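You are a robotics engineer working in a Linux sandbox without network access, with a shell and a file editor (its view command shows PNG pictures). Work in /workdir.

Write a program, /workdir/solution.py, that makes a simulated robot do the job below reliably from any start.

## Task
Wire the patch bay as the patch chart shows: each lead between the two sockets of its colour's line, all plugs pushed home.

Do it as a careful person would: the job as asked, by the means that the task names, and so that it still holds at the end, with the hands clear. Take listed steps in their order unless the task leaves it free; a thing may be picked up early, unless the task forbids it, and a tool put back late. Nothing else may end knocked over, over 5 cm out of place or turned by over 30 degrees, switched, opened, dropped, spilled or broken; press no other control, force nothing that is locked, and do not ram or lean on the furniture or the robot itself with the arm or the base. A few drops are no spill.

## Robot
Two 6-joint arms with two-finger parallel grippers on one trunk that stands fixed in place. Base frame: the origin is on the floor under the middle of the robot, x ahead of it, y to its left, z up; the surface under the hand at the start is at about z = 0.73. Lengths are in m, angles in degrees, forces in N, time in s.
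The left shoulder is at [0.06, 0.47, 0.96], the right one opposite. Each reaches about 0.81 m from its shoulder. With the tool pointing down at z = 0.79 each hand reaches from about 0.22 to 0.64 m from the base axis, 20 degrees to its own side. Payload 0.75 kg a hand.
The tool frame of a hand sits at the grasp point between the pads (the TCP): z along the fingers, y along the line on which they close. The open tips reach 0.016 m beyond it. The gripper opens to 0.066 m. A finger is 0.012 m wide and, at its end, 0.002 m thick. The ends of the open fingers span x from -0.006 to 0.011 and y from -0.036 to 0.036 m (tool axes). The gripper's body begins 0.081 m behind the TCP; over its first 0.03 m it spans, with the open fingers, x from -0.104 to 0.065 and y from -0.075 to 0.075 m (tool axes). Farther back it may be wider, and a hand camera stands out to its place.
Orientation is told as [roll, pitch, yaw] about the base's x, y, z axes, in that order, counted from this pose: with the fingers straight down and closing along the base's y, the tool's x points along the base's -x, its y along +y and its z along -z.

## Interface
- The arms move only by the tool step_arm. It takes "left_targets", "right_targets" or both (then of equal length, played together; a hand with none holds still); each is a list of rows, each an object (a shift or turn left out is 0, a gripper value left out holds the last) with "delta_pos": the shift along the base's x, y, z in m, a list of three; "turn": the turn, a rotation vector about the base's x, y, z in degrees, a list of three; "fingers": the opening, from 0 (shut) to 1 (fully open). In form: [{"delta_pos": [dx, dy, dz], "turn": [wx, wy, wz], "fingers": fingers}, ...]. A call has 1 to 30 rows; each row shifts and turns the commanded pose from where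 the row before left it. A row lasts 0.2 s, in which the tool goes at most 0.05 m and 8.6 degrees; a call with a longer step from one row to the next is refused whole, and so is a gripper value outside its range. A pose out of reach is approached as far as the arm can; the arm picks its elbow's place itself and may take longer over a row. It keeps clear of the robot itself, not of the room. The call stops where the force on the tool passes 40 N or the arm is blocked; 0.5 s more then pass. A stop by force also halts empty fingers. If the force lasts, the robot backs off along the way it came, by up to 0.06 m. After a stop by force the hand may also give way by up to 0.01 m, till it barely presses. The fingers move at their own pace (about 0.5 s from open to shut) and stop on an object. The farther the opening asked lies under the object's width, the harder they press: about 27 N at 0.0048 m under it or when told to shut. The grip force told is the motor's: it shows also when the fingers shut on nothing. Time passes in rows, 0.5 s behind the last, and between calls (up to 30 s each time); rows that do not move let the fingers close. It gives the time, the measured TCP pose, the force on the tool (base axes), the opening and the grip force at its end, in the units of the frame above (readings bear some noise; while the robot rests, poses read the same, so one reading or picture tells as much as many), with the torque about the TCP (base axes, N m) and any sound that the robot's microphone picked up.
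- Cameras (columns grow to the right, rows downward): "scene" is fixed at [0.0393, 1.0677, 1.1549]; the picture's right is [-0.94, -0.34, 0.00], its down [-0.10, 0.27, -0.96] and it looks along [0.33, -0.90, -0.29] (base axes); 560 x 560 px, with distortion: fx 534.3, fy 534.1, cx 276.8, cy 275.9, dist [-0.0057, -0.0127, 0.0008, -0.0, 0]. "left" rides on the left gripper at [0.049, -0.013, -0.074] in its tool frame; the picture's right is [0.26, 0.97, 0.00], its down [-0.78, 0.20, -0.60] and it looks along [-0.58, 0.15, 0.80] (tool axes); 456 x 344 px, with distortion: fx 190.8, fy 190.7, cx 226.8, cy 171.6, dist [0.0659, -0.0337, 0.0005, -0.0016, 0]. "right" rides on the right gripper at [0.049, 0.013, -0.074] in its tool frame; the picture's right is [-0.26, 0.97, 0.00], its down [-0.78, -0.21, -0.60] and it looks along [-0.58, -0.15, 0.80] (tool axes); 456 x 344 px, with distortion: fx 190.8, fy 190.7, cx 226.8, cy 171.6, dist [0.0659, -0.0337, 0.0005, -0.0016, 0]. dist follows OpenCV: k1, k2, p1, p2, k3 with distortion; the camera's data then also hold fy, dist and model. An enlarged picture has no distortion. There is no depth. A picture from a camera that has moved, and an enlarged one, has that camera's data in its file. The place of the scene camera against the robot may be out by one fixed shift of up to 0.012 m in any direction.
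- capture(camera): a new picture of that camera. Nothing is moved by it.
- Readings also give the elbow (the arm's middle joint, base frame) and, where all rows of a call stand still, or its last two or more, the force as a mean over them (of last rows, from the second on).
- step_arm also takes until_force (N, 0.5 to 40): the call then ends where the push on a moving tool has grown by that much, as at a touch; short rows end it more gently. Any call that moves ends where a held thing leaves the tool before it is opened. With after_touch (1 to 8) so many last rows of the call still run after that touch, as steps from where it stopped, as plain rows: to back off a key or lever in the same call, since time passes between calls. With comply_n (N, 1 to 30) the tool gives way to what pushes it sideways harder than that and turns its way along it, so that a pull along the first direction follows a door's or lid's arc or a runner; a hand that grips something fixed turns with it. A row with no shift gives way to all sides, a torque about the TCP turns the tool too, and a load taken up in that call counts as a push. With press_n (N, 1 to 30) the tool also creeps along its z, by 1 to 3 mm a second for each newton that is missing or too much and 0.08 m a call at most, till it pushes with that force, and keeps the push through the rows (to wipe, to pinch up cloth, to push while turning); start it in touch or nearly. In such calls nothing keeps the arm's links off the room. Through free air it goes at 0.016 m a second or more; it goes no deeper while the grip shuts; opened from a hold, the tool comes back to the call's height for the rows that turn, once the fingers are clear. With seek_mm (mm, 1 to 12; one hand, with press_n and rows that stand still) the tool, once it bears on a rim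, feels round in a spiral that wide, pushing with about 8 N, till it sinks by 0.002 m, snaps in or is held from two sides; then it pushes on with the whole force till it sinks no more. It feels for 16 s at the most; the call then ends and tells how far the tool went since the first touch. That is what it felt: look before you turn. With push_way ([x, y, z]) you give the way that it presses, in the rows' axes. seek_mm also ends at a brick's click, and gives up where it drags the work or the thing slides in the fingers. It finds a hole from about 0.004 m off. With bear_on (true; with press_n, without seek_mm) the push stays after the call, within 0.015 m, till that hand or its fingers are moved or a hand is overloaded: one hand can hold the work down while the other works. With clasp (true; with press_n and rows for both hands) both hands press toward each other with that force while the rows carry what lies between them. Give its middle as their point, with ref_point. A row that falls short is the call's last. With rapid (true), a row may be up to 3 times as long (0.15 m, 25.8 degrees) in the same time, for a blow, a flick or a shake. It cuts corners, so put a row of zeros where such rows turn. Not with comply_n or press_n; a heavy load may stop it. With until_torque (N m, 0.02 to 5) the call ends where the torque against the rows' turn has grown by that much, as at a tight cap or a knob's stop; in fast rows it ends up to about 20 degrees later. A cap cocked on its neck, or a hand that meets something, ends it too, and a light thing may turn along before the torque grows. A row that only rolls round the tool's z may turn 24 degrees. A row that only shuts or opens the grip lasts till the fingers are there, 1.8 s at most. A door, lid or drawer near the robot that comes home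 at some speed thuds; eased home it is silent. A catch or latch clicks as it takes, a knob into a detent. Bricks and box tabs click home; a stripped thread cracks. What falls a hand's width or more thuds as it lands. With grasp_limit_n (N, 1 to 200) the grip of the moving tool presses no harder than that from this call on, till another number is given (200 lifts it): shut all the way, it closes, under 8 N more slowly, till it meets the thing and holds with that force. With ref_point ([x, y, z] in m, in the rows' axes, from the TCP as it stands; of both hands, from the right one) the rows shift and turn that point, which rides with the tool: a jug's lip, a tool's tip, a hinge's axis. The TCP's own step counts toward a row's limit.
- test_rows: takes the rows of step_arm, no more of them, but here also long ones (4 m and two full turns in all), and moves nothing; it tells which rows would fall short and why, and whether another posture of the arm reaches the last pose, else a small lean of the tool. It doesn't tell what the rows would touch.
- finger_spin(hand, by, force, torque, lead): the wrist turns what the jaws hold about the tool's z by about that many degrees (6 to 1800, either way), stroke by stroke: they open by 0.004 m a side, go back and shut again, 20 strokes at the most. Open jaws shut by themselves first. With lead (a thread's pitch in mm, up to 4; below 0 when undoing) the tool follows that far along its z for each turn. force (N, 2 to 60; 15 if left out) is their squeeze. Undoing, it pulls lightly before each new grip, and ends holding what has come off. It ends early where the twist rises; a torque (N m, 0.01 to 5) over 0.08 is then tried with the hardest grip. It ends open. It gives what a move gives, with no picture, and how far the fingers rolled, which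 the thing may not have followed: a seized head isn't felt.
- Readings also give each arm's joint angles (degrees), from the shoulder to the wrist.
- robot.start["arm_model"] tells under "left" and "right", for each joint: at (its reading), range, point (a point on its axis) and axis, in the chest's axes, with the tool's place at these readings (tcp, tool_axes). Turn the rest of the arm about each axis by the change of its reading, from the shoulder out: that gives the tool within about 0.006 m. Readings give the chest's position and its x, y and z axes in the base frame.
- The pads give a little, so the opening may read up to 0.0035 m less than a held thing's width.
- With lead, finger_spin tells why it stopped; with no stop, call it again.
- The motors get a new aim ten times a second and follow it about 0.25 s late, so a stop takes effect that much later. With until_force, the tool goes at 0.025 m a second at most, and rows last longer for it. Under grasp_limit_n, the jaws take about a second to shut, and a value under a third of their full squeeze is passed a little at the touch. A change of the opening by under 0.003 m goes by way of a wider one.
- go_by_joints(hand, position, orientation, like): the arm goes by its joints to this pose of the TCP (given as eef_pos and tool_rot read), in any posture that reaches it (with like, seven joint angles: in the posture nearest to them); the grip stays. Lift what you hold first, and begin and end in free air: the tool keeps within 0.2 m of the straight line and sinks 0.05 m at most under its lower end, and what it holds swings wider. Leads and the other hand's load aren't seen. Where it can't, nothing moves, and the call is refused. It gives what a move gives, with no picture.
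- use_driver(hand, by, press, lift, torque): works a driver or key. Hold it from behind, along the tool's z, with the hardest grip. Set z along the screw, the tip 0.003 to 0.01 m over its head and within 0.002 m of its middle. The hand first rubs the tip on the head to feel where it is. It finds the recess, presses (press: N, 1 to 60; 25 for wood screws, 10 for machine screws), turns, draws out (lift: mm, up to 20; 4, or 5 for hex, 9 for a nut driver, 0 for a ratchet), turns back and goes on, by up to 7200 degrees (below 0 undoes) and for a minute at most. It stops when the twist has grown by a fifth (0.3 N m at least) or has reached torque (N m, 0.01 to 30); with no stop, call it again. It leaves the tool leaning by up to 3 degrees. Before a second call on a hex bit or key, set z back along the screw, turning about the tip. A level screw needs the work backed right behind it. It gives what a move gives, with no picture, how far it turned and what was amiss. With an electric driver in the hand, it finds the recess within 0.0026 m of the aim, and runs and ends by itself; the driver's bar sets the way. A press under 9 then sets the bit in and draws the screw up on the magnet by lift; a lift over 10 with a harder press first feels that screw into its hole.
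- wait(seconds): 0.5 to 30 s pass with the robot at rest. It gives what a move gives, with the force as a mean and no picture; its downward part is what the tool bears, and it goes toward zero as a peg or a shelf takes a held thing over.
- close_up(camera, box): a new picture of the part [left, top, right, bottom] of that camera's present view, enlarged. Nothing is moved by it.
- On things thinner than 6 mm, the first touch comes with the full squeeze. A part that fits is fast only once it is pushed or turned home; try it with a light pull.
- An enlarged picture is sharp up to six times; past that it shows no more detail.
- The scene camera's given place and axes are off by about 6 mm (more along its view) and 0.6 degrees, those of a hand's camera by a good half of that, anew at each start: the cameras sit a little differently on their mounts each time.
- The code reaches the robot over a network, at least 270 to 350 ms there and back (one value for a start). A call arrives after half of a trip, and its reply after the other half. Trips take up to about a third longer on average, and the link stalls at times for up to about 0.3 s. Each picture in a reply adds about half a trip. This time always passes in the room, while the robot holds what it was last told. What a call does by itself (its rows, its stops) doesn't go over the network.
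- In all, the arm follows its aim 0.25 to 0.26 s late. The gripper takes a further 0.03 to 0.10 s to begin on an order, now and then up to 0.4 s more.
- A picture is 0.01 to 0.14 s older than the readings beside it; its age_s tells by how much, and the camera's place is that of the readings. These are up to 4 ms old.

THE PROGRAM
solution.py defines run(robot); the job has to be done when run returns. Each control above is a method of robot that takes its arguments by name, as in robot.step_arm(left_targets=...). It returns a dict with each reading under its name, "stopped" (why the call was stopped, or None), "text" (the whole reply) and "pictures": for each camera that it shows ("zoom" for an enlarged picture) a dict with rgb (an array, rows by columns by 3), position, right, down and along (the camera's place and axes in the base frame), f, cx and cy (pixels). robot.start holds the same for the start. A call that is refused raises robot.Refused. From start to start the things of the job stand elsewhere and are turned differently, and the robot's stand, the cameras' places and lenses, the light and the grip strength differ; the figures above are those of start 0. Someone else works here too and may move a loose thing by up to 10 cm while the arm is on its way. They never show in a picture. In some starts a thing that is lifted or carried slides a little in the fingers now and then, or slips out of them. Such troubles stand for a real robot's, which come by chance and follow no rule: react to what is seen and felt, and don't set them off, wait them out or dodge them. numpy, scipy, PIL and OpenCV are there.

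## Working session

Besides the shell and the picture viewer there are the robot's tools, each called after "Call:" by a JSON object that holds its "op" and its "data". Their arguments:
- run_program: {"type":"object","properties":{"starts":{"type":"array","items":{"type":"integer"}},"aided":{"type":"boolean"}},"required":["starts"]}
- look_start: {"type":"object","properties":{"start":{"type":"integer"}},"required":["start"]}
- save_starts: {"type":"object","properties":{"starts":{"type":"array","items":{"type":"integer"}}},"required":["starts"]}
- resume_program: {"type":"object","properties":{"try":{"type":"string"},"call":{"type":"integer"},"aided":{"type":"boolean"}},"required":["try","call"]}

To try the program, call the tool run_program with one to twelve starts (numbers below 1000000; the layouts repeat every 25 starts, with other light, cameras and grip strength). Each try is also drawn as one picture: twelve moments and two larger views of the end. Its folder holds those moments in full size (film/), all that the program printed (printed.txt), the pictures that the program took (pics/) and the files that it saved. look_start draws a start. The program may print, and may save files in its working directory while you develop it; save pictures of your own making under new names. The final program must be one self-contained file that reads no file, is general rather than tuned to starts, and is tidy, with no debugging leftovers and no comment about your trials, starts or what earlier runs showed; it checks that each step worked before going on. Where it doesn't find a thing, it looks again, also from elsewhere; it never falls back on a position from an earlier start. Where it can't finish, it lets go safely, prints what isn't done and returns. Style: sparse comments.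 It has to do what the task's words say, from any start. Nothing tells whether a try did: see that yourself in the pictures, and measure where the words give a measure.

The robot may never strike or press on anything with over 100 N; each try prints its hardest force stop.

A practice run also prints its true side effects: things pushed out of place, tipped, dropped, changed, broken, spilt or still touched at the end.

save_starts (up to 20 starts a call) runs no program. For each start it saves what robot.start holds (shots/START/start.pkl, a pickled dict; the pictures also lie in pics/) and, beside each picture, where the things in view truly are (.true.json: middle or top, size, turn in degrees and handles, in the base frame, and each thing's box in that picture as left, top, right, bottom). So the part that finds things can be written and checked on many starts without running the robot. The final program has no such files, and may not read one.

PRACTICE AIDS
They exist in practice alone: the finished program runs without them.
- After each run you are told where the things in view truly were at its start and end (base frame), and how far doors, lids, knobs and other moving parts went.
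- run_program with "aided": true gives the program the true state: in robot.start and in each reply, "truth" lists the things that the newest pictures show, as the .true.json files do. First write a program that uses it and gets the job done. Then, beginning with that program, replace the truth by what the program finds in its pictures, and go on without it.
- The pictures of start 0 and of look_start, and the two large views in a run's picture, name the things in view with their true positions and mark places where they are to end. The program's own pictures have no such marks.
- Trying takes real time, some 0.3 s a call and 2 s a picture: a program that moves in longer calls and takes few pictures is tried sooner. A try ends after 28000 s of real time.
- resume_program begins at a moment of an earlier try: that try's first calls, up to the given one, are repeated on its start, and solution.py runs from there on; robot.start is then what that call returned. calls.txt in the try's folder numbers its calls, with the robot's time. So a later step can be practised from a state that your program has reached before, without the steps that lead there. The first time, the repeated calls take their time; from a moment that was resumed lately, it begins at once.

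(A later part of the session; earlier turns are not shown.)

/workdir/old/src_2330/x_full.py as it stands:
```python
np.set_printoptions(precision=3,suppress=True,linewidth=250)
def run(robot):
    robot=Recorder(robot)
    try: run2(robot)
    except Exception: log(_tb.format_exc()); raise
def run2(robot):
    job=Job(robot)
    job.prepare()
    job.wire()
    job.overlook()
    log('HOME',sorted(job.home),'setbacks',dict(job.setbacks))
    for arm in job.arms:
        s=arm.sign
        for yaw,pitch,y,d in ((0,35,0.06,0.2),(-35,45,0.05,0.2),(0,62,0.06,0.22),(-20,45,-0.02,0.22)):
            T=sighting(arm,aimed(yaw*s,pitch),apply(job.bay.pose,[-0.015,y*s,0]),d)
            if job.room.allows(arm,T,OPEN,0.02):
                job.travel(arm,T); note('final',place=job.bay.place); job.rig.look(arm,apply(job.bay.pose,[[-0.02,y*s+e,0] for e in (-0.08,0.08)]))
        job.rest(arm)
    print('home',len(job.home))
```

```bash
cd /workdir; cat src/i_job.py
```

```text
# ---------------------------------------------------------------- the hands

# Tilts of a held plug, and how far behind and below its middle the free end of its lead then hangs.
HANGS = [(0, 0.078, 0.31), (25, 0.058, 0.33), (45, 0.042, 0.342)]
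# The way of a hand that lays a lead down by its bend: distances from the bend's place, and heights.
LAYING = [(0.17, 0.27), (0.17, 0.22), (0.15, 0.175), (0.09, 0.14), (0.04, 0.085), (0.01, 0.03), (0, 0.006)]
Grip = collections.namedtuple("Grip", "cost arm plug pitch roll direct")
Pinch = collections.namedtuple("Pinch", "cost arm run point tangent flip pitch")


def sighting(arm, R, target, distance):
    """The tool's pose, turned as R, that has the target in the free part of its camera's view."""
    return pose(R, target - R @ apply(arm.eye(), distance * np.array([0, -0.42, 0.91])))


def nominal_hold(colour, pitch=22):
    plug = Plug(colour, np.zeros(3), X, 1)
    return plug.moved(inv(grasp_pose(plug, pitch, 0)))


def flanks(centre, axis, along, across):
    """Points on both sides of a plug or cable."""
    return laid_out(mirrored(lattice(np.arange(*along, 0.001), np.arange(*across, 0.001))), centre[None], axis[None])[0]


def footprints(plug, along, gape):
    """Points of the table that the fingers sweep as they close on a plug."""
    return flanks(plug.centre - 0.003 * Z, plug.axis, (along - 0.006, along + 0.0091), (0.009, gape / 2 + 0.0045))


class Hands:
    """Looking, gripping, carrying and plugging in."""

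    def __init__(self, robot):
        self.rig = Rig(robot)
        self.arms = self.rig.arms
        self.bay = Bay(self.rig)
        self.room = Room(self.rig, self.bay)
        self.table, self.home, self.misses = None, set(), []

    def can(self, arm, T, opening=RELEASE, clearance=0.015, margin=3):
        return arm.sign * T[1, 3] > -0.12 and self.room.allows(arm, T, opening, clearance, margin)

    def travel(self, arm, *goals, fingers=None, step=0.035):
        other = self.arms[arm.sign > 0]
        if any(arm.sign * (T[1, 3] - other.tool[1, 3]) < 0.28 for T in goals):
            self.rest(other, 0.42 * other.sign)
        way, q = [], arm.q
        for goal in goals:
            way += self.room.route(arm, q, goal, max(arm.opening, fingers or 0), arm.held)
            q = arm.solve(goal)
        if arm.move(*way, fingers=fingers, step=step)["stopped"]:
            raise Trouble(f"the {arm.side} hand was stopped on its way")

    def rest(self, arm, y=None):
        """Brings a hand to its lookout over the table."""
        x, middle = self.bay.place[:2]
        T = pose(aimed(-15 * arm.sign), [x - 0.16, y or middle + 0.3 * arm.sign, 1.1])
        if np.linalg.norm(arm.tool[:3, 3] - T[:3, 3]) > 0.03:
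            self.travel(arm, T, step=0.045)
        if arm.opening < 0.06:
            arm.grip(OPEN)

    def withdraw(self):
        for arm in sorted(self.arms, key=lambda arm: arm.sign * (arm.tool[1, 3] - self.bay.place[1])):
            self.rest(arm)

    def find_bay(self, arm):
        for yaw, pitch, y in ((0, 48, 0.05), (-12, 44, 0.05), (12, 50, 0.05), (0, 54, 0.0), (0, 40, 0.1),
                              (-20, 50, 0.15), (20, 45, 0.0)):
            arm.move(pose(aimed(yaw * arm.sign, pitch), [0.3, y * arm.sign, 0.92]), fingers=OPEN)
            note('find')
            if self.bay.recognise(self.rig.look(arm)):
                return
        raise Trouble("the patch bay was not found")

    def calibrate(self, arm):
        """Looks at the sockets in many postures, to learn how the arm's readings err."""
        s = arm.sign
        for yaw, pitch, roll, distance, y in ((0, 50, 0, 0.19, 0.03), (20, 45, 0, 0.18, 0.08), (0, 45, 22, 0.18, 0.09),
                                              (0, 68, 0, 0.18, 0.05), (0, 45, -25, 0.18, 0.03),
                                              (-35, 50, 0, 0.2, 0.0), (-55, 35, 0, 0.22, 0.03),
                                              (-20, 25, 0, 0.19, 0.05), (0, 22, -15, 0.19, 0.03)):
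            T = sighting(arm, aimed(yaw * s, pitch, roll * s), apply(self.bay.pose, [0, y * s, 0]), distance)
            if self.room.allows(arm, T, OPEN, 0.02, 0):
                self.travel(arm, T)
                note('cal')
                self.bay.learn(self.rig.look(arm, apply(self.bay.pose, [[0, y * s + d, 0] for d in (-0.09, 0.09)])))

    def study_chart(self, arm):
        for yaw, pitch, y in ((0, 66, 0.38), (0, 58, 0.38), (12, 66, 0.38), (-12, 62, 0.4), (0, 74, 0.34)):
            self.travel(arm, pose(aimed(yaw, pitch), [0.33, self.bay.place[1] + y, 0.98]))
            note('chart')
            whole = self.rig.look(arm)
            for grid in find_grids(whole):
                corners = whole.pose[:3, 3] + whole.rays(grid) @ whole.pose[:3, :3].T
                found = read_chart(self.rig.look(arm, corners, 16))
                if found:
                    self.room.chart, lines = found
                    return lines
        raise Trouble("the patch chart could not be read")

    def get_bearings(self):
        """Finds the bay and reads the chart."""
        left, right = self.arms
        for arm in self.arms:
            arm.move(pose(aimed(0, 20), [0.3, 0.36 * arm.sign, 0.97]))
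        self.find_bay(right)
        self.calibrate(right)
        self.rest(right, -0.42)
        self.find_bay(left)
        self.calibrate(left)
        return self.study_chart(left)

    def overlook(self):
        self.withdraw()
        views = []
        for arm, ys in itertools.product(self.arms, ((-0.06, 0.29), (0.21, 0.58))):
            region = lattice((-0.26, 0.17), np.multiply(ys, arm.sign), [0]) + [*self.bay.place[:2], TABLE]
            note('over', place=self.bay.place, filled=dict(self.room.filled))
            views.append((self.rig.look(arm, region, 0), region))
        self.table = Table(self.room, views)

    def search(self, near=None):
        """Adds views of the table from nearer and from other sides, one by one."""
        looks = [(arm, aimed(yaw * arm.sign, pitch), np.r_[self.bay.place[:2] + [x, y * arm.sign], TABLE])
                 for arm in self.arms for yaw, pitch, x, y in (
                     (-15, 0, -0.12, 0.1), (-15, -10, -0.2, 0.1), (-70, 20, -0.12, 0.15), (-15, 25, -0.02, 0.15),
                     (-15, 15, 0.06, 0.28), (-15, 0, -0.12, 0.3), (-15, -10, -0.2, 0.35), (-15, 0, -0.1, 0.48))]
        if near is not None:
            looks = sorted(looks, key=lambda look: np.linalg.norm(look[2] - near))[:4]
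        for arm, R, target in looks:
            T = sighting(arm, R, target, 0.28)
            if self.can(arm, T, OPEN, 0.02, 1):
                self.travel(arm, T)
                region = target + lattice((-0.12, 0.12), (-0.17, 0.17), [0])
                note('search')
                self.table = Table(self.room, self.table.views + [(self.rig.look(arm, region), region)])
                yield

    def way_in(self, arm, held, socket):
        """The cost and the roll of the best way for this hand to push the held plug home, or None."""
        ways, mouth = [], self.bay.mouth(socket)
        for roll in (0, -10, 10, -20, 20):
            T = insertion_pose(held, mouth, roll, HOME * X)
            margin = arm.margin(T)
            if margin > 4 and self.room.clearance(T, RELEASE, plugs=False) > 0.001:
                ways.append((abs(roll) + 15 - min(margin, 15), roll))
                if margin > 15:
                    break
        return min(ways, default=None)

    def handy(self, plug, arms):
        """Whether one of these hands can grip the plug well, even if it lies a little askew."""
        askew = [Plug(plug.colour, plug.centre, rot(turn * DEG * Z) @ plug.axis, 1) for turn in (15, -15)]
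        return any(all(any(self.can(arm, grasp_pose(p, 22, roll), GAPE, 0.015, 6) for roll in (0, -10, 10))
                       for p in askew) for arm in arms)

    def pinches(self, cable, runs, best):
        """Ways to pinch a cable at these distances from its plug, the best first."""
        found = []
        for run in runs:
            bit = cable.path[round(run / STRIDE) - 2:][:5]
            point, tangent = bit[2], heading(bit[4] - bit[0])
            cost = (60 * self.table.clutter(flanks(point, level(tangent), (-0.008, 0.009), (0.006, 0.014)))
                    + 40 * (1 - self.table.shade(bit, cable.colour).mean()) + 800 * abs(run - best)
                    + 25 * sum(np.linalg.norm(point - miss) < 0.008 for miss in self.misses))
            for arm, flip, pitch in itertools.product(self.arms, (0, 180), (0, 15, -15, 30)):
                G = pinch_pose(point, tangent + flip, pitch)
                if point[0] > self.bay.place[0] - 0.228 and all(self.can(arm, T, PINCH, 0.008) for T in (G, raised(G, 0.04))):
                    found.append(Pinch(cost + 0.3 * abs(pitch), arm, run, point, tangent, flip, pitch))
        return sorted(found, key=lambda pinch: pinch.cost)

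    def pinch_up(self, colour, pinch):
        arm, yaw = pinch.arm, pinch.tangent + pinch.flip
        deeper = 0.002 * min(sum(np.linalg.norm(pinch.point - miss) < 0.04 for miss in self.misses), 2)
        self.misses.append(pinch.point)
        self.travel(arm, raised(pinch_pose(pinch.point, yaw, pinch.pitch), 0.04), fingers=PINCH)
        note('cord', colour=colour, point=pinch.point, yaw=yaw)
        view = self.rig.look(arm, pinch.point + lattice((-0.03, 0.03), (-0.03, 0.03), [0]))
        found = Table(self.room, [(view, None)]).cord(colour, pinch.point, yaw)
        if found is None:
            raise Trouble(f"the {colour} cable is not where it was")
        G = pinch_pose(np.r_[found[0][:2], TABLE - 0.002 - deeper], found[1], pinch.pitch)
        if not self.room.allows(arm, G, PINCH, 0.004, 0):
            raise Trouble(f"the {colour} cable cannot be pinched there")
        arm.move(raised(G, 0.02), G, step=0.01)
        log('pinch down', (arm.tool - G)[:3, 3] * 1000 @ G[:3, :3], arm.read('force'))
        self.shut(arm)
        log('pinched', (arm.tool - G)[2, 3] * 1000, arm.opening)
        arm.move(raised(G, 0.02), step=0.01)
        log('pinch up', arm.opening)
        if not 0.0008 < arm.opening < 0.0055:
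            raise Trouble(f"the fingers did not close well on the {colour} cable")
        self.misses.pop()

    def shut(self, arm):
        if arm.grip(0)["stopped"]:
            arm.move(raised(arm.tool, 0.002))
            arm.grip(0)

    def let_go(self, arm):
        arm.held = None
        arm.grip(RELEASE)
        arm.move(raised(arm.tool, 0.03), step=0.015)

    def approach(self, grip):
        """Looks at the plug from beside and from above; gives it as it lies, and the table round it."""
        arm, plug, views = grip.arm, grip.plug, []
        for offsets in (((0.07, 0.035), (0.07, -0.035), (0.04, 0.035), (0.04, -0.035)), ((0.045, 0),)):
            G = grasp_pose(plug, grip.pitch, grip.roll)
            poses = [shifted(raised(G, height), aside * G[:3, 1]) for height, aside in offsets]
            T = next((T for T in poses if self.room.allows(arm, T, GAPE, 0.012)), raised(G, 0.03))
            self.travel(arm, T, fingers=GAPE)
            note('hover', colour=plug.colour, plug=vars(plug))
            views.append(self.rig.look(arm, plug.at(np.array([-0.055, 0.065])), 25))
            near = Table(self.room, [(views[-1], plug.centre + [[-0.045], [0.045]])])
            seen = min(near.plugs(plug.colour), key=lambda p: np.linalg.norm(p.centre - plug.centre), default=None)
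            if seen is None or np.linalg.norm(seen.centre - plug.centre) > 0.025:
                raise Trouble(f"the {plug.colour} plug is not where it was")
            log('hover', (seen.centre - plug.centre) * 1000, round(heading(seen.axis) - heading(plug.axis), 1), round(seen.score, 2))
            plug = seen
        propped = triangulate(views, plug)
        log('triangulated', (propped.centre - plug.centre) * 1000, round(np.arcsin(propped.axis[2]) / DEG, 1), round(propped.score, 2))
        return propped if propped.centre[2] > plug.centre[2] + 0.008 else plug, near

    def pick(self, grip):
        arm, pitch, roll = grip.arm, grip.pitch, grip.roll
        plug, near = self.approach(grip)
        cost, along, gape = min((near.clutter(footprints(plug, along, gape)) + 4 * abs(along + 0.003) - 4 * gape, along, gape)
                                for along in (-0.003, -0.007, 0.001) for gape in (GAPE, RELEASE))
        covered = near.clutter(flanks(plug.centre, plug.axis, (0.018, TIP), (0.006, 0.008))) > 0.1
        G = grasp_pose(plug, pitch, roll, along)
        log('finger room', round(cost, 2), along, gape, 'covered' * int(covered))
        if not self.room.allows(arm, G, gape, 0.001, 0):
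            raise Trouble(f"the {plug.colour} plug cannot be gripped that way")
        arm.move(raised(G, 0.02), grasp_pose(plug, pitch, roll, along, gape), step=0.01, fingers=gape)
        if roll or arm.tool[2, 3] > G[2, 3] + 0.001:
            arm.move(G, fingers=0.018)
        log('down', (arm.tool - G)[:3, 3] * 1000 @ G[:3, :3], (arm.tool - G)[2, 3] * 1000)
        self.shut(arm)
        log('shut', (arm.tool - G)[2, 3] * 1000, arm.opening)
        if not 0.008 < arm.opening < 0.0145:
            note('badgrip', colour=plug.colour), self.rig.look(arm, plug.at(np.array([-0.04, 0.05])), 25)
            raise Trouble(f"the fingers did not close well on the {plug.colour} plug")
        arm.held = guess = plug.moved(inv(arm.tool))
        guess.centre[1], guess.axis = 0, unit(guess.axis * [1, 0, 1])
        # A pin that lies under a cable is drawn out backwards.
        way = [shifted(raised(G, up), -back * plug.axis) for up, back in ((0.007, 0), (0.008, 0.03), (0.03, 0.035))]
        if not covered or not all(self.room.allows(arm, T, RELEASE, 0.002, 0) for T in way):
            way = [raised(G, 0.03)]
        arm.move(*way, step=0.012)
        note('lifted', colour=plug.colour, held=vars(guess))
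        held = find_held(self.rig.look(arm, apply(arm.tool, guess.at(np.array([-0.035, 0.055]))), 10), guess)
        log('lifted', round(held.score, 2), held.centre * 1000, round(pitch_of(held), 1), arm.opening, firm(held))
        if arm.opening < 0.008 or held.score < 0.5:
            arm.move(G, step=0.015)
            arm.held = None
            raise Trouble(f"the {plug.colour} plug is not in the fingers")
        arm.held = held

    def carry(self, arm, goal):
        """Lifts the held plug over the other cables and brings it to the goal."""
        height = max(goal[2, 3] + 0.01, TABLE + min(0.11, 0.04 + np.linalg.norm((goal - arm.tool)[:2, 3])))
        way = [shifted(T, (height - T[2, 3]) * Z) for T in (arm.tool, goal)]
        self.travel(arm, *[T for T in way if self.can(arm, T)], goal, step=0.025)

    def over_middle(self, T):
        """This pose, shifted to where a lead that hangs from the hand is clear of the bay and the table's edge."""
        x = T[0, 3] - self.bay.place[0]
        return shifted(T, (np.clip(x, -0.15, -0.08) - x) * X)

    def check(self, arm, colour, socket, snapped):
        """Looks at a socket from above and notes whether a plug is in it and home; gives the depth of its tip."""
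        panel = apply(self.bay.mouth(socket), lattice([0], (-0.14, 0.14), (-0.02, 0.02)))
        note('panel', colour=colour, sock=socket)
        empty = socket in self.bay.follow(self.rig.look(arm, panel), 0.002 if snapped else 0.006)
        mouth = self.bay.mouth(socket)
        note('after', colour=colour, sock=socket, place=self.bay.place)
        plug = find_seated(self.rig.look(arm, apply(mouth, [-0.06 * X, 0.02 * Z]), 20), colour, mouth)
        self.room.filled[socket] = colour
        self.home.discard(socket)
        if plug is None and empty:
            del self.room.filled[socket]
            raise Trouble(f"the {colour} plug is not in its socket")
        depth = plug.at(TIP)[0] if plug else HOME - 0.005 * (not snapped)
        if depth > HOME - 0.0025:
            self.home.add(socket)
        return depth

    def drive(self, insertion, action):
        """Runs an insertion and lets go of the plug, or else draws it out again."""
        arm = insertion.arm
        try:
            action()
        except Trouble:
            log('drive', _tb.format_exc(limit=-1))
            arm.held = insertion.held
            if insertion.jammed or insertion.tip[0] < 10 or arm.opening < 0.004:
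                self.room.filled.pop(insertion.socket, None)
                insertion.withdraw()
                raise
        self.let_go(arm)
        arm.move(shifted(raised(arm.tool, 0.03), -0.035 * self.bay.pose[:3, 0]), step=0.02, fingers=OPEN)

    def secure(self, arm, colour, socket, roll, snapped):
        """Checks that a plug is home; grips it again and pushes if it is not."""
        for attempt in range(3):
            depth = self.check(arm, colour, socket, snapped)
            if socket in self.home:
                return
            if attempt < 2:
                insertion = Insertion(arm, self.bay, nominal_hold(colour), socket, roll)
                T = insertion.pose(1000 * depth, 0, 0)
                self.travel(arm, raised(T, 0.04), fingers=RELEASE)
                arm.move(T, step=0.008)
                self.shut(arm)
                self.drive(insertion, insertion.resume)
                snapped = insertion.snapped
        raise Trouble(f"the {colour} plug is not home")
```

```bash
cd /workdir; cat src/g_table.py
```

```text
# ---------------------------------------------------------------- the table top

LENGTH, STRIDE, CORD, CELL = 0.27, 0.005, 0.0022, 0.002
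# A cable is set in a U. Its hand is 1 if it leads to the left of the plug it was traced from, else -1.
Cable = collections.namedtuple("Cable", "colour path hand score")


def mirrored(half):
    return np.r_[half, np.multiply(half, [1, -1])]


# A lead at rest, measured from the middle of its bend: along it and across it.
SPAN = 0.145
U_CABLE = mirrored([(0, 0.004), (0.002, 0.013), (0.008, 0.022), (0.014, 0.029),
                    *lattice(np.arange(0.02, 0.11, 0.01), [0.036])])
U_PLUGS = mirrored(lattice(np.arange(0.115, 0.2, 0.01), np.arange(0.005, 0.05, 0.01)))


def laid_out(shape, origins, axes):
    return origins[:, None] + shape[:, :1] * axes[:, None] + shape[:, 1:] * np.cross(Z, axes)[:, None]


def mate_of(plug, hand, spread):
    """Where a lead's other plug lies when the U is spread open by this angle."""
    back, aside = (np.interp(spread, (0, 25, 50, 70, 90), v)
                   for v in ((0, 0.055, 0.095, 0.122, 0.155), (0.043, 0.098, 0.127, 0.14, 0.15)))
    yaw = heading(plug.axis)
    centre = plug.centre - back * level(yaw) + hand * aside * level(yaw + 90)
    return Plug(plug.colour, np.r_[centre[:2], TABLE + RADIUS], level(yaw + hand * spread), 1)


class Table:
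    """What lies on the table, as some views show it, each within its region."""

    def __init__(self, room, views):
        self.room, self.views = room, views
        self.plugs, self.trace, self.taken = map(functools.cache, (self.plugs, self.trace, self.taken))

    def plugs(self, colour):
        found = [find_plugs(view, colour, region, functools.partial(self.in_sight, view)) for view, region in self.views]
        return distinct(sum(found, []), 0.02)

    def in_sight(self, view, point):
        ray = np.linspace(point, view.pose[:3, 3], 100)
        return self.room.gap(ray, plugs=False).min() > 0 and self.room.plug_gap(ray).min() > 0.005

    def shades(self, points, *names):
        """How surely each view shows one of these shades at each point."""
        spots = [(view, view.project(points)) for view, _ in self.views]
        return np.array([view.inside(px) * sum(sample(view.shades[name], px) for name in names) for view, px in spots])

    def shade(self, points, *names):
        return self.shades(points, *names).max(0)

    def clutter(self, points, *ignoring):
        """The share of these points that is not seen to be bare table."""
        return 1 - np.minimum(1.5 * self.shade(points, "wood", *ignoring), 1).mean(-1)

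    def taken(self, colour):
        """A map of where anything but this lead lies on or over the table."""
        grid = np.dstack(np.broadcast_arrays(*np.meshgrid(*(np.arange(n) for n in (260, 640))), 0)) * CELL + self.corner
        taken = 1 - np.minimum(1.5 * self.shade(grid, "wood", colour), 1)
        for (_, region), others in zip(self.views, self.shades(grid, *set(TINTS) - {colour})):
            taken = np.maximum(taken, others * ((grid > region.min(0)) & (grid < region.max(0)))[..., :2].all(2))
        return cv2.GaussianBlur(taken.astype(np.float32), (0, 0), 0.003 / CELL)

    @property
    def corner(self):
        return np.r_[self.room.bay.place[:2] - [0.28, 0.64], TABLE + CORD]

    def crowding(self, colour, points):
        """The share of these points that other things take up."""
        cells = (points - self.corner)[..., :2] / CELL
        return np.concatenate([sample(self.taken(colour), part) for part in np.array_split(cells, 4)]).mean(-1)

    def trace(self, plug):
        """Follows the cable from a plug to its other end."""
        turns, start = np.array([0, 4, -4, 10, -10, 18, -18, 30, -30]), plug.at(TAIL)
        paths, yaws, scores = start[None, None], np.array([heading(-plug.axis)]), np.zeros(1)
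        for run in np.arange(STRIDE, LENGTH + 0.001, STRIDE):
            yaws = np.add.outer(yaws, turns).ravel()
            ends = np.repeat(paths[:, -1], len(turns), 0) + STRIDE * level(yaws)
            ends[:, 2] = np.interp(run, (0.02, 0.12), (start[2], TABLE + CORD))
            own = self.shade(ends, plug.colour)
            scores = np.add.outer(scores, -0.5 * (turns / 30) ** 2).ravel() + own
            scores -= 0.6 * (1 - own) * self.shade(ends, "wood")
            order = np.argsort(-scores)
            cells = np.c_[ends[:, :2] / 0.0015, yaws / 10].round()[order] @ [1e8, 1e4, 1]
            best = order[np.sort(np.unique(cells, return_index=True)[1])[:250]]
            paths = np.concatenate([paths[best // len(turns)], ends[best, None]], 1)
            yaws, scores = yaws[best], scores[best]
        return Cable(plug.colour, paths[0], 1 if yaws[0] < heading(-plug.axis) else -1, scores[0] / len(paths[0]))

    def outline(self, cable, first, last):
        """Points along a lead's cable and a part of its plugs, close together."""
        ends = [plug.at(np.arange(first, last, 0.001)) for plug in self.plugs(cable.colour)[:2]]
        return np.concatenate([*np.linspace(cable.path[2:-3], cable.path[3:-2], 5, endpoint=False), *ends])

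    def lies_on(self, upper, lower):
        """Whether the first of these leads hides the second where they cross."""
        points = self.outline(lower, -0.012, 0.012)
        gaps = np.linalg.norm(points[:, None, :2] - self.outline(upper, TAIL, TIP)[:, :2], axis=2).min(1)
        if gaps.min() > 0.002:
            return False
        seen = self.shades(points[gaps < 0.015], lower.colour)
        return (seen[seen.sum(1).argmax(), gaps[gaps < 0.015] < 0.004] < 0.3).sum() >= 3

    def cord(self, colour, point, yaw):
        """The nearest straight bit of this cable: its middle and heading, or None."""
        aside, turn = lattice(np.arange(-0.014, 0.0141, 0.0005), np.arange(-30, 31, 5)).T
        centres, axes = point + aside[:, None] * level(yaw + 90), level(yaw + turn)
        on, off = (self.shade(laid_out(lattice(np.linspace(-0.006, 0.006, 7), across), centres, axes), colour).mean(1)
                   for across in ((-0.0015, 0, 0.0015), (-0.0045, 0.0045)))
        scores = on - off - 10 * np.abs(aside)
        best = scores.argmax()
        log('cord', round(aside[best] * 1000, 1), turn[best], round(scores[best], 2))
        return (centres[best], yaw + turn[best]) if scores[best] > 0.45 else None

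    def berths(self, colour, centres, axes):
        """The cost of laying plugs of this colour here: each needs bare table round it."""
        points = laid_out(lattice(np.arange(-0.03, 0.05, 0.005), np.arange(-0.024, 0.025, 0.004)), centres, axes)
        return 150 * self.crowding(colour, points) + self.room.hazard(points[:, ::11])

    def beds(self, colour, place):
        """Costs, bends and headings for laying a lead down whole, "aside" or in the "middle"."""
        x, y, yaws = lattice(np.arange(-0.2, 0.15, 0.01), np.arange(-0.55, 0.56, 0.02), np.arange(-180, 180, 15)).T
        bends, axes = np.c_[x, y, 0 * x] + [*self.room.bay.place[:2], TABLE + CORD], level(yaws)
        outline = laid_out(mirrored([(0, 0.01), (0.03, 0.037), (SPAN + TIP, 0.033)]), bends, axes)
        costs = self.room.hazard(outline)
        if place == "aside":
            costs += 1000 * self.room.work_area(outline, 0.02).any(1)
            # Lanes side by side leave room for further leads.
            costs += 200 * np.abs((x + 0.205) % 0.09 - 0.045) + 80 * np.abs(axes[:, 0])
            costs += 15 * (axes[:, 1] * y > 0) + 60 * np.maximum(x, 0) + 20 * np.abs(np.abs(y) - 0.5)
        else:
            costs += 1000 * (np.abs(bends[:, 1] + SPAN * axes[:, 1]) > 0.16)
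            costs += 400 * np.maximum(-0.13 - x - SPAN * axes[:, 0], 0)
        bends, yaws, axes, costs = (v[costs < 1000] for v in (bends, yaws, axes, costs))
        costs += sum(weight * self.crowding(colour, laid_out(shape, bends, axes))
                     for weight, shape in ((300, U_PLUGS), (150, U_CABLE)))
        return list(zip(costs, bends, yaws))
```

```bash
cd /workdir; cat src/h_insert.py; cat src/x_full.py; cat src/dev_rec.py
```

```text
# ---------------------------------------------------------------- gripping and plugging in

GAPE, RELEASE, PINCH, HOME = 0.028, 0.022, 0.018, 0.0295


def finger_corners(opening):
    return FINGERTIP + lattice((-0.006, 0.006), (-opening / 2, opening / 2), [0])


def grasp_pose(plug, pitch, roll, along=-0.003, opening=2 * RADIUS):
    """The tool's pose for gripping a plug, with the lowest corner of the fingertips level with its underside."""
    R = aimed(heading(plug.axis), pitch + np.arcsin(plug.axis[2]) / DEG, roll)
    depth = RADIUS - 0.0008 + ((finger_corners(opening) - FINGERTIP) @ R[2]).min()
    return pose(R, plug.at(along) - R @ FINGERTIP - R[:, 2] * depth / R[2, 2])


def pinch_pose(point, yaw, pitch):
    """The tool's pose that has its fingertips at this point."""
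    R = aimed(yaw, pitch)
    return pose(R, point - R @ FINGERTIP + 0.004 * abs(R[2, 0]) * Z)


def raised(T, height):
    """The tool's pose drawn up in the plane of its fingers."""
    return shifted(T, height * unit(Z - T[2, 1] * T[:3, 1]))


def pitch_of(held):
    return np.arctan2(held.axis[2], -held.axis[0]) / DEG


def carrying(held, centre, yaw, roll=0, tilt=0):
    """The tool's pose that has the held plug's middle here, and its pin raised by about this tilt."""
    R = aimed(yaw, np.clip(pitch_of(held), -15, 35) + tilt, roll)
    return pose(R, centre - R @ held.centre)


def setting_down(held, plug, roll):
    """The tool's pose that lays the held plug on the table where this one is."""
    T = carrying(held, plug.centre, heading(plug.axis), roll)
    under = apply(T, held.at(np.array([TAIL, -SHOULDER, SHOULDER, TIP])))[:, 2] - [0.003, RADIUS, RADIUS, 0.003]
    return shifted(T, (TABLE + 0.001 - min(*under, *apply(T, finger_corners(RELEASE))[:, 2])) * Z)


def insertion_pose(held, mouth, roll, tip):
    """The tool's pose that has the held plug's tip at this place in the frame of a socket's mouth."""
    across = unit(np.cross(np.cross(held.axis, Y), held.axis))
    in_tool = pose(np.c_[held.axis, across, np.cross(held.axis, across)], held.at(TIP))
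    return mouth @ pose(rot(X * roll * DEG), tip) @ inv(in_tool)


def firm(held):
    """Whether the pads hold enough of the plug's body to push it home."""
    along = (FINGERTIP[0] - held.centre[0]) / held.axis[0]
    return -0.013 < along < 0.007 and held.at(along)[2] < 0.0155 and 8 < pitch_of(held) < 45


class Insertion:
    """Brings a held plug into a socket. Lengths here are in millimetres, in the frame of the socket's mouth."""

    NUDGES = [(0, 0), (0, 0), (0, 0.8), (0, -0.8), (1.2, 0), (-1.2, 0), (0, 1.5), (0, -1.5)]

    def __init__(self, arm, bay, held, socket, roll):
        self.arm, self.bay, self.held, self.socket, self.roll = arm, bay, held, socket, roll
        self.mouth, self.snapped, self.jammed = bay.mouth(socket), False, False

    def pose(self, *tip):
        return insertion_pose(self.held, self.mouth, self.roll, np.array(tip) / 1000)

    def joints(self, *tip):
        q = self.arm.solve(self.pose(*tip))
        if q is None:
            raise Trouble("the socket is out of reach")
        return q

    @property
    def tip(self):
        return 1000 * apply(inv(self.mouth) @ self.arm.tool, self.held.at(TIP))

    def through(self, tips):
        self.arm.steer(self.arm.aims([self.arm.q] + [self.joints(*tip) for tip in tips]))

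    def sight(self, hole=True):
        """Measures anew how the plug sits in the fingers and where the hole is."""
        arm = self.arm
        note('standoff', colour=self.held.colour, held=vars(self.held), sock=self.socket)
        plug = apply(arm.tool, self.held.at(np.array([-0.03, 0.05])))
        view = arm.rig.look(arm, np.r_[plug, apply(self.mouth, [0.008 * Z])])
        held = find_held(view, self.held)
        log('held', round(held.score, 2), held.centre * 1000, round(pitch_of(held), 1), arm.opening)
        if arm.opening < 0.008 or held.score < 0.5:
            raise Trouble("the plug is no longer in the fingers")
        self.held = held
        if not firm(held):
            raise Trouble("the plug has slid in the fingers")
        mouth = self.bay.find_hole(view, self.socket) if hole else self.mouth
        if mouth is not None:
            self.mouth = mouth
        return mouth is not None

    def enter(self, y, z):
        """Feels the tip into the hole."""
        self.arm.move(self.pose(-4, y, z), step=0.005)
        log('near', self.tip)
        if abs(self.tip[1] - y) > 2 or abs(self.tip[2] - z) > 1:
            self.arm.move(self.pose(-2.5, y, z), step=0.005)
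            log('near', self.tip)
        wobble = [(2.5 + k / 10, y + 2 * np.sin(k * np.pi / 2.5), z + 0.9 * np.sin(k * np.pi / 7.5)) for k in range(16)]
        self.through([(x, y, z) for x in (-1.5, -0.5, 0.5, 1.5)] + wobble)
        log('poke', self.tip)
        trim = np.array([0.0, y, z])
        for _ in range(2):
            if self.tip[0] > 2.5:
                break
            trim[1:] += [y, z] - self.tip[1:]
            self.through([trim / 2 + 2.5 * X, trim + 2.5 * X, trim + 3 * X, trim + 4 * X])
            log('again', self.tip)
        if self.tip[0] > 1.5:
            self.through([(x, 0, 0) for x in (5.5, 7, 8)])
            log('confirm', self.tip)
        return self.tip[0] > 5

    def push(self):
        """Pushes along the socket, harder only as needed, till the plug snaps home."""
        arm, sounds = self.arm, self.arm.rig.sounds
        force, trim, heard = 0, np.zeros(6), len(sounds)
        for _ in range(16):
            depth = self.tip[0]
            goal, here = self.joints(min(depth + 5, 33), 0, 0), self.joints(depth, 0, 0)
            aim = goal + arm.PLAY * np.sign(goal - here) + arm.give(self.held.centre, force * self.mouth[:3, 0]) + trim
            stopped = arm.steer(np.linspace(arm.aim, aim, 5)[1:])["stopped"]
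            log('push', force, self.tip)
            if stopped or "snap" in sounds[heard:] or force >= 20 or self.tip[0] > 33:
                break
            trim += 0.6 * (self.joints(self.tip[0], 0, 0) - arm.q)
            force += 4 * (self.tip[0] - depth < 2.5)
        arm.steer(np.linspace(arm.aim, self.joints(self.tip[0], 0, 0), 5)[1:])
        log('unloaded', self.tip)
        self.snapped = "snap" in sounds[heard:] and self.tip[0] > 24

    def finish(self):
        for _ in range(2):
            self.push()
            if self.snapped:
                return
            self.sight(hole=False)
            if self.tip[0] > 27.5:
                return
        self.jammed = self.tip[0] < 21
        raise Trouble("the plug does not go home")

    def resume(self):
        self.sight(hole=False)
        self.finish()

    def withdraw(self):
        self.through([(x, 0, 0) for x in np.arange(self.tip[0], -22, -4)])
        self.arm.move(self.pose(-30, 0, 35), step=0.012)

    def run(self):
        misses = 0
        for y, z in self.NUDGES:
            self.arm.move(self.pose(-14, -1.5 * self.arm.sign, 0), step=0.008)
            if not self.sight():
                misses += 1
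                if misses > 1:
                    raise Trouble("the socket was not seen")
            elif self.enter(y, z):
                return self.finish()
        raise Trouble("the plug did not find the socket")
np.set_printoptions(precision=3,suppress=True,linewidth=250)
LIMIT=1900
def run(robot):
    robot=Recorder(robot)
    try: run2(robot)
    except Exception: log(_tb.format_exc()); raise
def run2(robot):
    job=Job(robot)
    job.plan(job.get_bearings())
    job.wire()
    job.overlook()
    log('HOME',sorted(job.home),'setbacks',dict(job.setbacks))
    print('home',len(job.home))


# ---------------------------------------------------------------- development recorder
import pickle as _pickle, time as _time, traceback as _tb
np.set_printoptions(precision=4,suppress=True,linewidth=200)
_LOG=None; _REC=None
def log(*a):
    global _LOG
    if _LOG is None: _LOG=open('log.txt','w')
    print(f'[{_REC.n} t={_REC.t}]',*a,file=_LOG,flush=True)
def note(tag,**kw): _REC.note(tag,**kw)
class Recorder:
    def __init__(self, robot, name='rec.pkl'):
        global _REC
        _REC=self; self.t=0
        self._r=robot; self.start=robot.start; self.Refused=robot.Refused; self.n=0
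        self.f=open(name,'wb'); self._put('start',{},robot.start); self.t0=_time.time()
    def _put(self,name,args,r):
        r=dict(r)
        if 'pictures' in r:
            r['pictures']={k:{**{a:b for a,b in p.items() if a!='rgb'},'png':cv2.imencode('.png',p['rgb'])[1].tobytes()} for k,p in r['pictures'].items()}
        _pickle.dump((name,args,r),self.f); self.f.flush()
    def note(self,tag,**kw):
        _pickle.dump(('note',tag,kw),self.f); self.f.flush()
    def __getattr__(self,name):
        def f(**kw):
            r=getattr(self._r,name)(**kw); self.n+=1; self.t=r.get('time',self.t)
            self._put(name,kw,r)
            extra=[l for l in r['text'].split('\n') if l and 'stops so far' not in l and not l.startswith(('left_','right_','chest','time','taken','truth')) and 'allow' not in l and 'of its own' not in l and not l.startswith(('stops so far','stopped in','stops'))]
            if extra or r['stopped']: log('  ',name,r['stopped'],extra)
            return r
        return f
```

```bash
cd /workdir; cat src/c_bay.py src/e_room.py src/f_chart.py
```

```text
# ---------------------------------------------------------------- the bay

SOCKETS = np.array([[0, (3.5 - column) * 0.033, (row - 0.5) * 0.040] for row in range(2) for column in range(8)])
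PANEL_HEIGHT = TABLE + 0.0555


def nut_pattern(cell):
    y, z = np.abs(np.meshgrid(*[np.arange(-0.0088, 0.00881, cell)] * 2))
    pattern = np.where(np.maximum(z, z / 2 + y * 0.866) < 0.007, 0.62, 1.0)
    pattern[np.hypot(y, z) < 0.0037] = 0.15
    return cv2.GaussianBlur(pattern.astype(np.float32), (0, 0), 0.0005 / cell)


class Bay:
    """The panel's place, fitted together with both arms' errors to all sightings of its sockets.

    Its frame lies amid the sockets, with x into the panel and z up.
    """

    JITTER = np.r_[[0.12 * DEG] * 3, [0.0003] * 3]

    def __init__(self, rig):
        self.rig, self.sightings, self.place = rig, [], None

    @property
    def pose(self):
        return pose(rot(Z * self.place[3]), self.place[:3])

    def socket(self, index):
        return apply(self.pose, SOCKETS[index])

    def mouth(self, index):
        return self.pose @ pose(np.eye(3), SOCKETS[index])

    def recognise(self, view):
        """Takes in a view that shows all sixteen sockets; tells whether it does."""
        for grid in find_grids(view):
            rays = view.rays(grid)
            flat = rays[:, :2] / rays[:, 2:]
            _, turn, shift = cv2.solvePnP(SOCKETS, flat, np.eye(3), None, flags=cv2.SOLVEPNP_SQPNP)
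            seen = pose(rot(turn), shift[:, 0])
            T = view.pose @ seen
            miss = np.abs(view.project(SOCKETS, inv(seen)) - grid).max()
            if miss < 2.5 and T[2, 2] > 0.96 and T[0, 0] > 0.7 and abs(T[2, 3] - PANEL_HEIGHT) < 0.05:
                if self.place is None:
                    self.place = np.r_[T[:3, 3], heading(T[:3, 0]) * DEG]
                blank = apply(T, SOCKETS + [0, 0.0135, 0])
                view.arm.white = np.median(sample(view.rgb, view.project(blank)), 0) + 3.0
                return self.learn(view, T @ inv(self.pose))
        return False

    def empty_sockets(self, view, panel):
        """Numbers and pixels of the empty sockets in view."""
        cell = 0.0004
        y, z = np.meshgrid(np.arange(-0.145, 0.145, cell), np.arange(-0.045, 0.045, cell))
        px = view.project(apply(panel, np.dstack([0 * y, y, z])))
        pattern = nut_pattern(cell)
        half = len(pattern) // 2
        fit = cv2.matchTemplate(sample(view.rgb.mean(2).astype(np.float32), px), pattern, cv2.TM_CCOEFF_NORMED)
        whole = cv2.erode(view.inside(px).astype(np.uint8), np.ones_like(pattern, np.uint8))[half:-half, half:-half]
        peaks = (fit == cv2.dilate(fit, np.ones((15, 15)))) & (fit > 0.8) & (whole > 0)
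        found = {}
        for v, u in np.argwhere(peaks[1:-1, 1:-1]) + 1:
            tops = [(a - c) / (2 * (a + c - 2 * b) - 1e-9) for a, b, c in (fit[v, u - 1:u + 2], fit[v - 1:v + 2, u])]
            spot = np.r_[0, [y[0, 0], z[0, 0]] + cell * (np.add([u, v], tops) + half)]
            off = np.linalg.norm(SOCKETS - spot, axis=1)
            if off.min() < 0.014 and fit[v, u] > found.get(off.argmin(), [0])[0]:
                found[off.argmin()] = fit[v, u], view.project(apply(panel, spot))
        return np.array(list(found), int), np.array([px for _, px in found.values()])

    def linearise(self, view, index, px):
        """Misses in pixels, and their slopes along the arm's errors and the bay's place."""
        arm, points = view.arm, self.socket(index)
        view.place()
        axes, pivots, _ = arm.chain(view.q + arm.bend(view.levers, arm.errors))
        R, t = view.pose[:3, :3], view.pose[:3, 3]

        def about(axes, pivots):
            return np.cross(axes, points[:, None] - pivots)

        def along(axes):
            return np.tile(axes, (len(points), 1, 1))

        joints = about(axes, pivots)
        moves = np.concatenate([-joints, -joints[:, 1:5] * view.levers[1:5, None], -about(R.T, t),
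                                -along(view.tool[:3, :3].T), along(np.eye(3)), about(Z, self.place[:3])], 1) @ R
        c, rays = (points - t) @ R, view.rays(px)
        flat = c[:, :2] / c[:, 2:]
        slopes = (moves[..., :2] - flat[:, None] * moves[..., 2:]) / c[:, None, 2:]
        f = view.lens["f"]
        return f * (rays[:, :2] / rays[:, 2:] - flat).ravel(), f * slopes.transpose(0, 2, 1).reshape(2 * len(c), -1)

    def match(self, view, guess=np.eye(4)):
        """The empty sockets in view, without those that disagree with the rest."""
        index, px = self.empty_sockets(view, guess @ self.pose)
        while len(index):
            miss, slopes = self.linearise(view, index, px)
            J = slopes[:, 10:16] * 20 * self.JITTER
            rest = miss - J @ np.linalg.solve(J.T @ J + 0.1 * np.eye(6), J.T @ miss)
            rest = np.hypot(rest[::2], rest[1::2])
            if rest.max() < view.lens["f"] * 0.005:
                break
            index, px = np.delete(index, rest.argmax()), np.delete(px, rest.argmax(), 0)
        return index, px

    def learn(self, view, guess=np.eye(4)):
        """Adds a view to the fit; tells whether it shows any socket."""
        index, px = self.match(view, guess)
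        if len(index):
            self.sightings.append((view, index, px))
            self.fit()
        return len(index) > 0

    def follow(self, view, slide=0.002):
        """Updates the place of the bay, which may slide on the table; gives the empty sockets in view."""
        index, px = self.match(view)
        if len(index):
            miss, slopes = self.linearise(view, index, px)
            spread = np.r_[2 * self.JITTER, slide, slide, 0, slide / 0.19]
            J = slopes[:, 10:] * spread
            step = spread * np.linalg.solve(J.T @ J + 0.2 * np.eye(10), J.T @ miss)
            self.place = self.place + step[6:]
            log('follow', index, step[6:9] * 1000, step[9] / DEG)
        return index

    def find_hole(self, view, index):
        """The pose of a socket's mouth from a view between the fingers, or None."""
        angles = np.arange(0, 360, 15) * DEG
        ring = np.c_[0 * angles, np.cos(angles), np.sin(angles)]
        grey = np.log(cv2.GaussianBlur(view.rgb.mean(2).astype(np.float32) + 8, (0, 0), 0.7))

        def contrast(offsets, inner, outer):
            centres = SOCKETS[index] + np.c_[np.zeros(len(offsets)), offsets]
            a, b = (sample(grey, view.project(apply(self.pose, centres[:, None] + r * ring))) for r in (inner, outer))
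            return np.sort(np.minimum(b - a, 1.0), axis=1)[:, 6:].mean(1)

        grid = lattice(*[np.arange(-0.005, 0.0051, 0.0005)] * 2)
        start = grid[contrast(grid, 0.0029, 0.0047).argmax()]
        best, score = climb(lambda offsets: contrast(offsets, 0.0033, 0.0039), start, [0.0003] * 2, 3)
        log('hole', best * 1000, round(score, 2))
        return self.mouth(index) @ pose(np.eye(3), np.r_[0, best]) if score > 0.4 else None

    def fit(self):
        left, right = self.rig.arms
        n = len(Arm.SPREAD)
        spread = np.r_[Arm.SPREAD, Arm.SPREAD, 1, 1, 0.001, 1]
        for _ in range(6):
            now = np.r_[left.errors, right.errors, self.place]
            prior = np.r_[np.zeros(2 * n), self.place[:2], PANEL_HEIGHT, self.place[3]]
            H, g = np.diag(spread ** -2.0), (prior - now) / spread ** 2
            for view, index, px in self.sightings:
                miss, slopes = self.linearise(view, index, px)
                jitter = slopes[:, 10:16] * self.JITTER
                weighted = np.linalg.solve(jitter @ jitter.T + 0.1 * np.eye(len(miss)), slopes).T
                own = np.r_[np.arange(n) + n * (view.arm is right), 2 * n + np.arange(4)]
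                H[np.ix_(own, own)] += weighted @ slopes
                g[own] += weighted @ miss
            step = np.linalg.solve(H, g)
            left.errors, right.errors, self.place = np.split(now + step, [n, 2 * n])
            if np.abs(step).max() < 3e-4:
                break


# ---------------------------------------------------------------- free space

FINGERTIP = np.array([0.003, 0, 0.016])


def hand_balls(opening):
    """Balls (x, y, z, radius in the tool frame) that stand for the hand and wrist."""
    w = opening / 2
    pairs = [(0.003, w + 0.002, 0.008, 0.006), (0.002, w + 0.005, -0.01, 0.010), (0, w + 0.011, -0.035, 0.016),
             (0, w + 0.016, -0.06, 0.022), (0, 0.055, -0.1, 0.028), (0, 0.02, -0.1, 0.028)]
    singles = [(0.052, 0, -0.075, 0.024), (-0.08, 0, -0.125, 0.032), (-0.04, 0, -0.14, 0.025),
               (0, 0, -0.145, 0.036), (0, 0, -0.2, 0.042)]
    return np.array(singles + [(x, s * y, z, r) for x, y, z, r in pairs for s in (1, -1)])


def box_gap(points, low, high):
    out = np.maximum(np.subtract(low, points), points - high)
    return np.linalg.norm(np.maximum(out, 0), axis=-1) + np.minimum(out.max(-1), 0)


def rod_gap(points, a, b):
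    t = np.clip((points - a) @ (b - a) / ((b - a) @ (b - a)), 0, 1)
    return np.linalg.norm(points - a - t[..., None] * (b - a), axis=-1)


class Room:
    """What the hands must keep clear of, apart from the table top."""

    def __init__(self, rig, bay):
        self.rig, self.bay = rig, bay
        self.chart = None
        self.filled = {}

    def gap(self, points, plugs=True):
        """Distances to the bay, its plugs, the chart, the wall with what hangs on it, the shelf and the stand."""
        x, y = self.bay.place[:2]
        gaps = [box_gap(apply(inv(self.bay.pose), points), [-0.004, -0.15, -1], [0.15, 0.15, 0.057]),
                box_gap(points, [x + 0.095, -1, 0.92], [2, y - 0.07, 2]),
                box_gap(points, [x + 0.095, -1, 1.04], [2, 1, 2]),
                box_gap(points, [-1, -1, 0.775], [0.172, 1, 0.835]),
                box_gap(points, [x - 0.065, -2, 0], [2, y - 0.595, 2]),
                x + 0.21 - points[..., 0]]
        gaps += [rod_gap(points, arm.shoulder, arm.shoulder - 0.1 * Z) - 0.09 for arm in self.rig.arms]
        if plugs:
            gaps.append(self.plug_gap(points))
        if self.chart is not None:
            gaps.append(box_gap(apply(inv(self.chart), points), [-0.006, -0.215, -0.3], [0.3, 0.215, 0.11]))
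        return np.min(gaps, axis=0)

    def plug_gap(self, points):
        local = apply(inv(self.bay.pose), points)
        gaps = [rod_gap(local, SOCKETS[k], SOCKETS[k] - 0.045 * X) - RADIUS for k in self.filled]
        return np.min([np.ones(local.shape[:-1]), *gaps], axis=0)

    def hazard(self, outlines):
        """The cost of laying things down with these outlines, near the table's edges or an obstacle."""
        x, y, _ = np.moveaxis(outlines - self.bay.place[:3], -1, 0)
        off = (x < -0.222) | (np.abs(y) > 0.565) | (self.gap(outlines, plugs=False) < 0.015)
        return 1000.0 * off.any(1) + 15 * ramp(x.min(1), -0.195, -0.222)

    def work_area(self, points, border=0):
        """Whether points lie where the plugged leads need the table."""
        x, y, _ = np.moveaxis(points - self.bay.place[:3], -1, 0)
        return (x < border - 0.01) & (np.abs(y) < 0.275 + border)

    def clearance(self, T, opening, plugs=True):
        balls = hand_balls(opening)
        return (self.gap(apply(T, balls[:, :3]), plugs) - balls[:, 3]).min()

    def allows(self, arm, T, opening, clearance=0.008, margin=1):
        return arm.margin(T) > margin and self.clearance(T, opening) > clearance

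    def route(self, arm, q, goal, opening, held=None):
        """Poses that lead from these joint readings to the goal through free air."""
        start, balls = arm.true(q), hand_balls(opening)
        if held is not None:
            balls = np.r_[balls, np.c_[held.at(np.array([TAIL, SHOULDER, TIP])), [0.005] * 3]]

        def room(T):
            points = apply(T, balls[:, :3])
            return (np.minimum(self.gap(points), points[:, 2] - TABLE - 0.02) - balls[:, 3]).min()

        def drawn_back(T, height, back):
            x, y, z = T[:3, 3]
            return pose(T[:3, :3], [max(min(x, self.bay.place[0] - back), min(x, 0.29)), y, max(z, height)])

        wanted, best = min(0.02, room(start) - 0.003, room(goal) - 0.003), (-1, None)
        detours = [(0.8, -1), (0.8, 0), (0.8, 0.11), (0.84, 0.11), (0.84, 0.16), (0.88, 0.13), (0.93, 0.13)]
        ways = [[]] + [[drawn_back(T, *detour) for T in ends]
                       for detour in detours for ends in ([goal], [start], [start, goal])]
        for way in ways:
            if all(arm.margin(T) > 0 for T in way):
                least = min(room(arm.true(q)) for q in arm.plan(q, way + [goal], 0.025, 12))
                if least >= wanted:
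                    return way + [goal]
                best = max(best, (least, way), key=lambda b: b[0])
        log('tight route', round(wanted, 3), round(best[0], 3))
        if best[0] < min(wanted, 0.005) - 0.005:
            raise Trouble(f"the {arm.side} hand finds no free way")
        return best[1] + [goal]


# ---------------------------------------------------------------- the chart

DOTS = SOCKETS * [1, 0.048 / 0.033, 0.057 / 0.040]


def read_chart(view):
    """The chart's pose and, for each colour, its lower and upper socket; None if it does not show well."""
    for grid in find_grids(view):
        rays = view.rays(grid)
        _, turn, shift = cv2.solvePnP(DOTS, rays[:, :2] / rays[:, 2:], np.eye(3), None, flags=cv2.SOLVEPNP_SQPNP)
        board = view.pose @ pose(rot(turn), shift[:, 0])
        warp = cv2.findHomography(DOTS[:, 1:], rays[:, :2] / rays[:, 2:])[0]

        def colours(points):
            flat = np.c_[points[:, 1:], np.ones(len(points))] @ warp.T
            return sample(view.rgb.astype(np.float32) + 3, pixels(view.lens, flat * np.sign(flat[:, 2:])))

        fits = {}
        for lower, upper in itertools.product(range(8), range(8, 16)):
            line = np.linspace(DOTS[lower], DOTS[upper], 41)[7:-7]
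            aside = 0.005 * unit(np.cross(X, line[-1] - line[0]))
            ink, paper = colours(line), np.maximum(colours(line + aside), colours(line - aside))
            tint = np.log(ink[:, ::2] / ink[:, 1:2]) - np.median(np.log(paper[:, ::2] / paper[:, 1:2]), 0)
            strong = np.linalg.norm(tint, axis=1) > 0.25
            nearest = np.argmax(tint @ unit(np.array(list(TINTS.values())) + 1e-9)[:-1].T, 1)
            for k, name in enumerate(TINTS):
                fits[name, lower, upper] = np.mean(strong & (nearest == k))
            outline = np.maximum(*(np.min([colours(line + s * t * aside).mean(1) for t in (0.3, 0.45, 0.6)], 0)
                                   for s in (1, -1)))
            fits["white", lower, upper] = np.mean(~strong & (ink.mean(1) > 1.06 * outline))
        lines = {}
        for name in TINTS:
            (second, _), (first, ends) = sorted((fit, key[1:]) for key, fit in fits.items() if key[0] == name)[-2:]
            if first > 0.55 and first > second + 0.15:
                lines[name] = ends
        if len(set(itertools.chain(*lines.values()))) == 2 * len(TINTS):
            return board, lines
    return None
```

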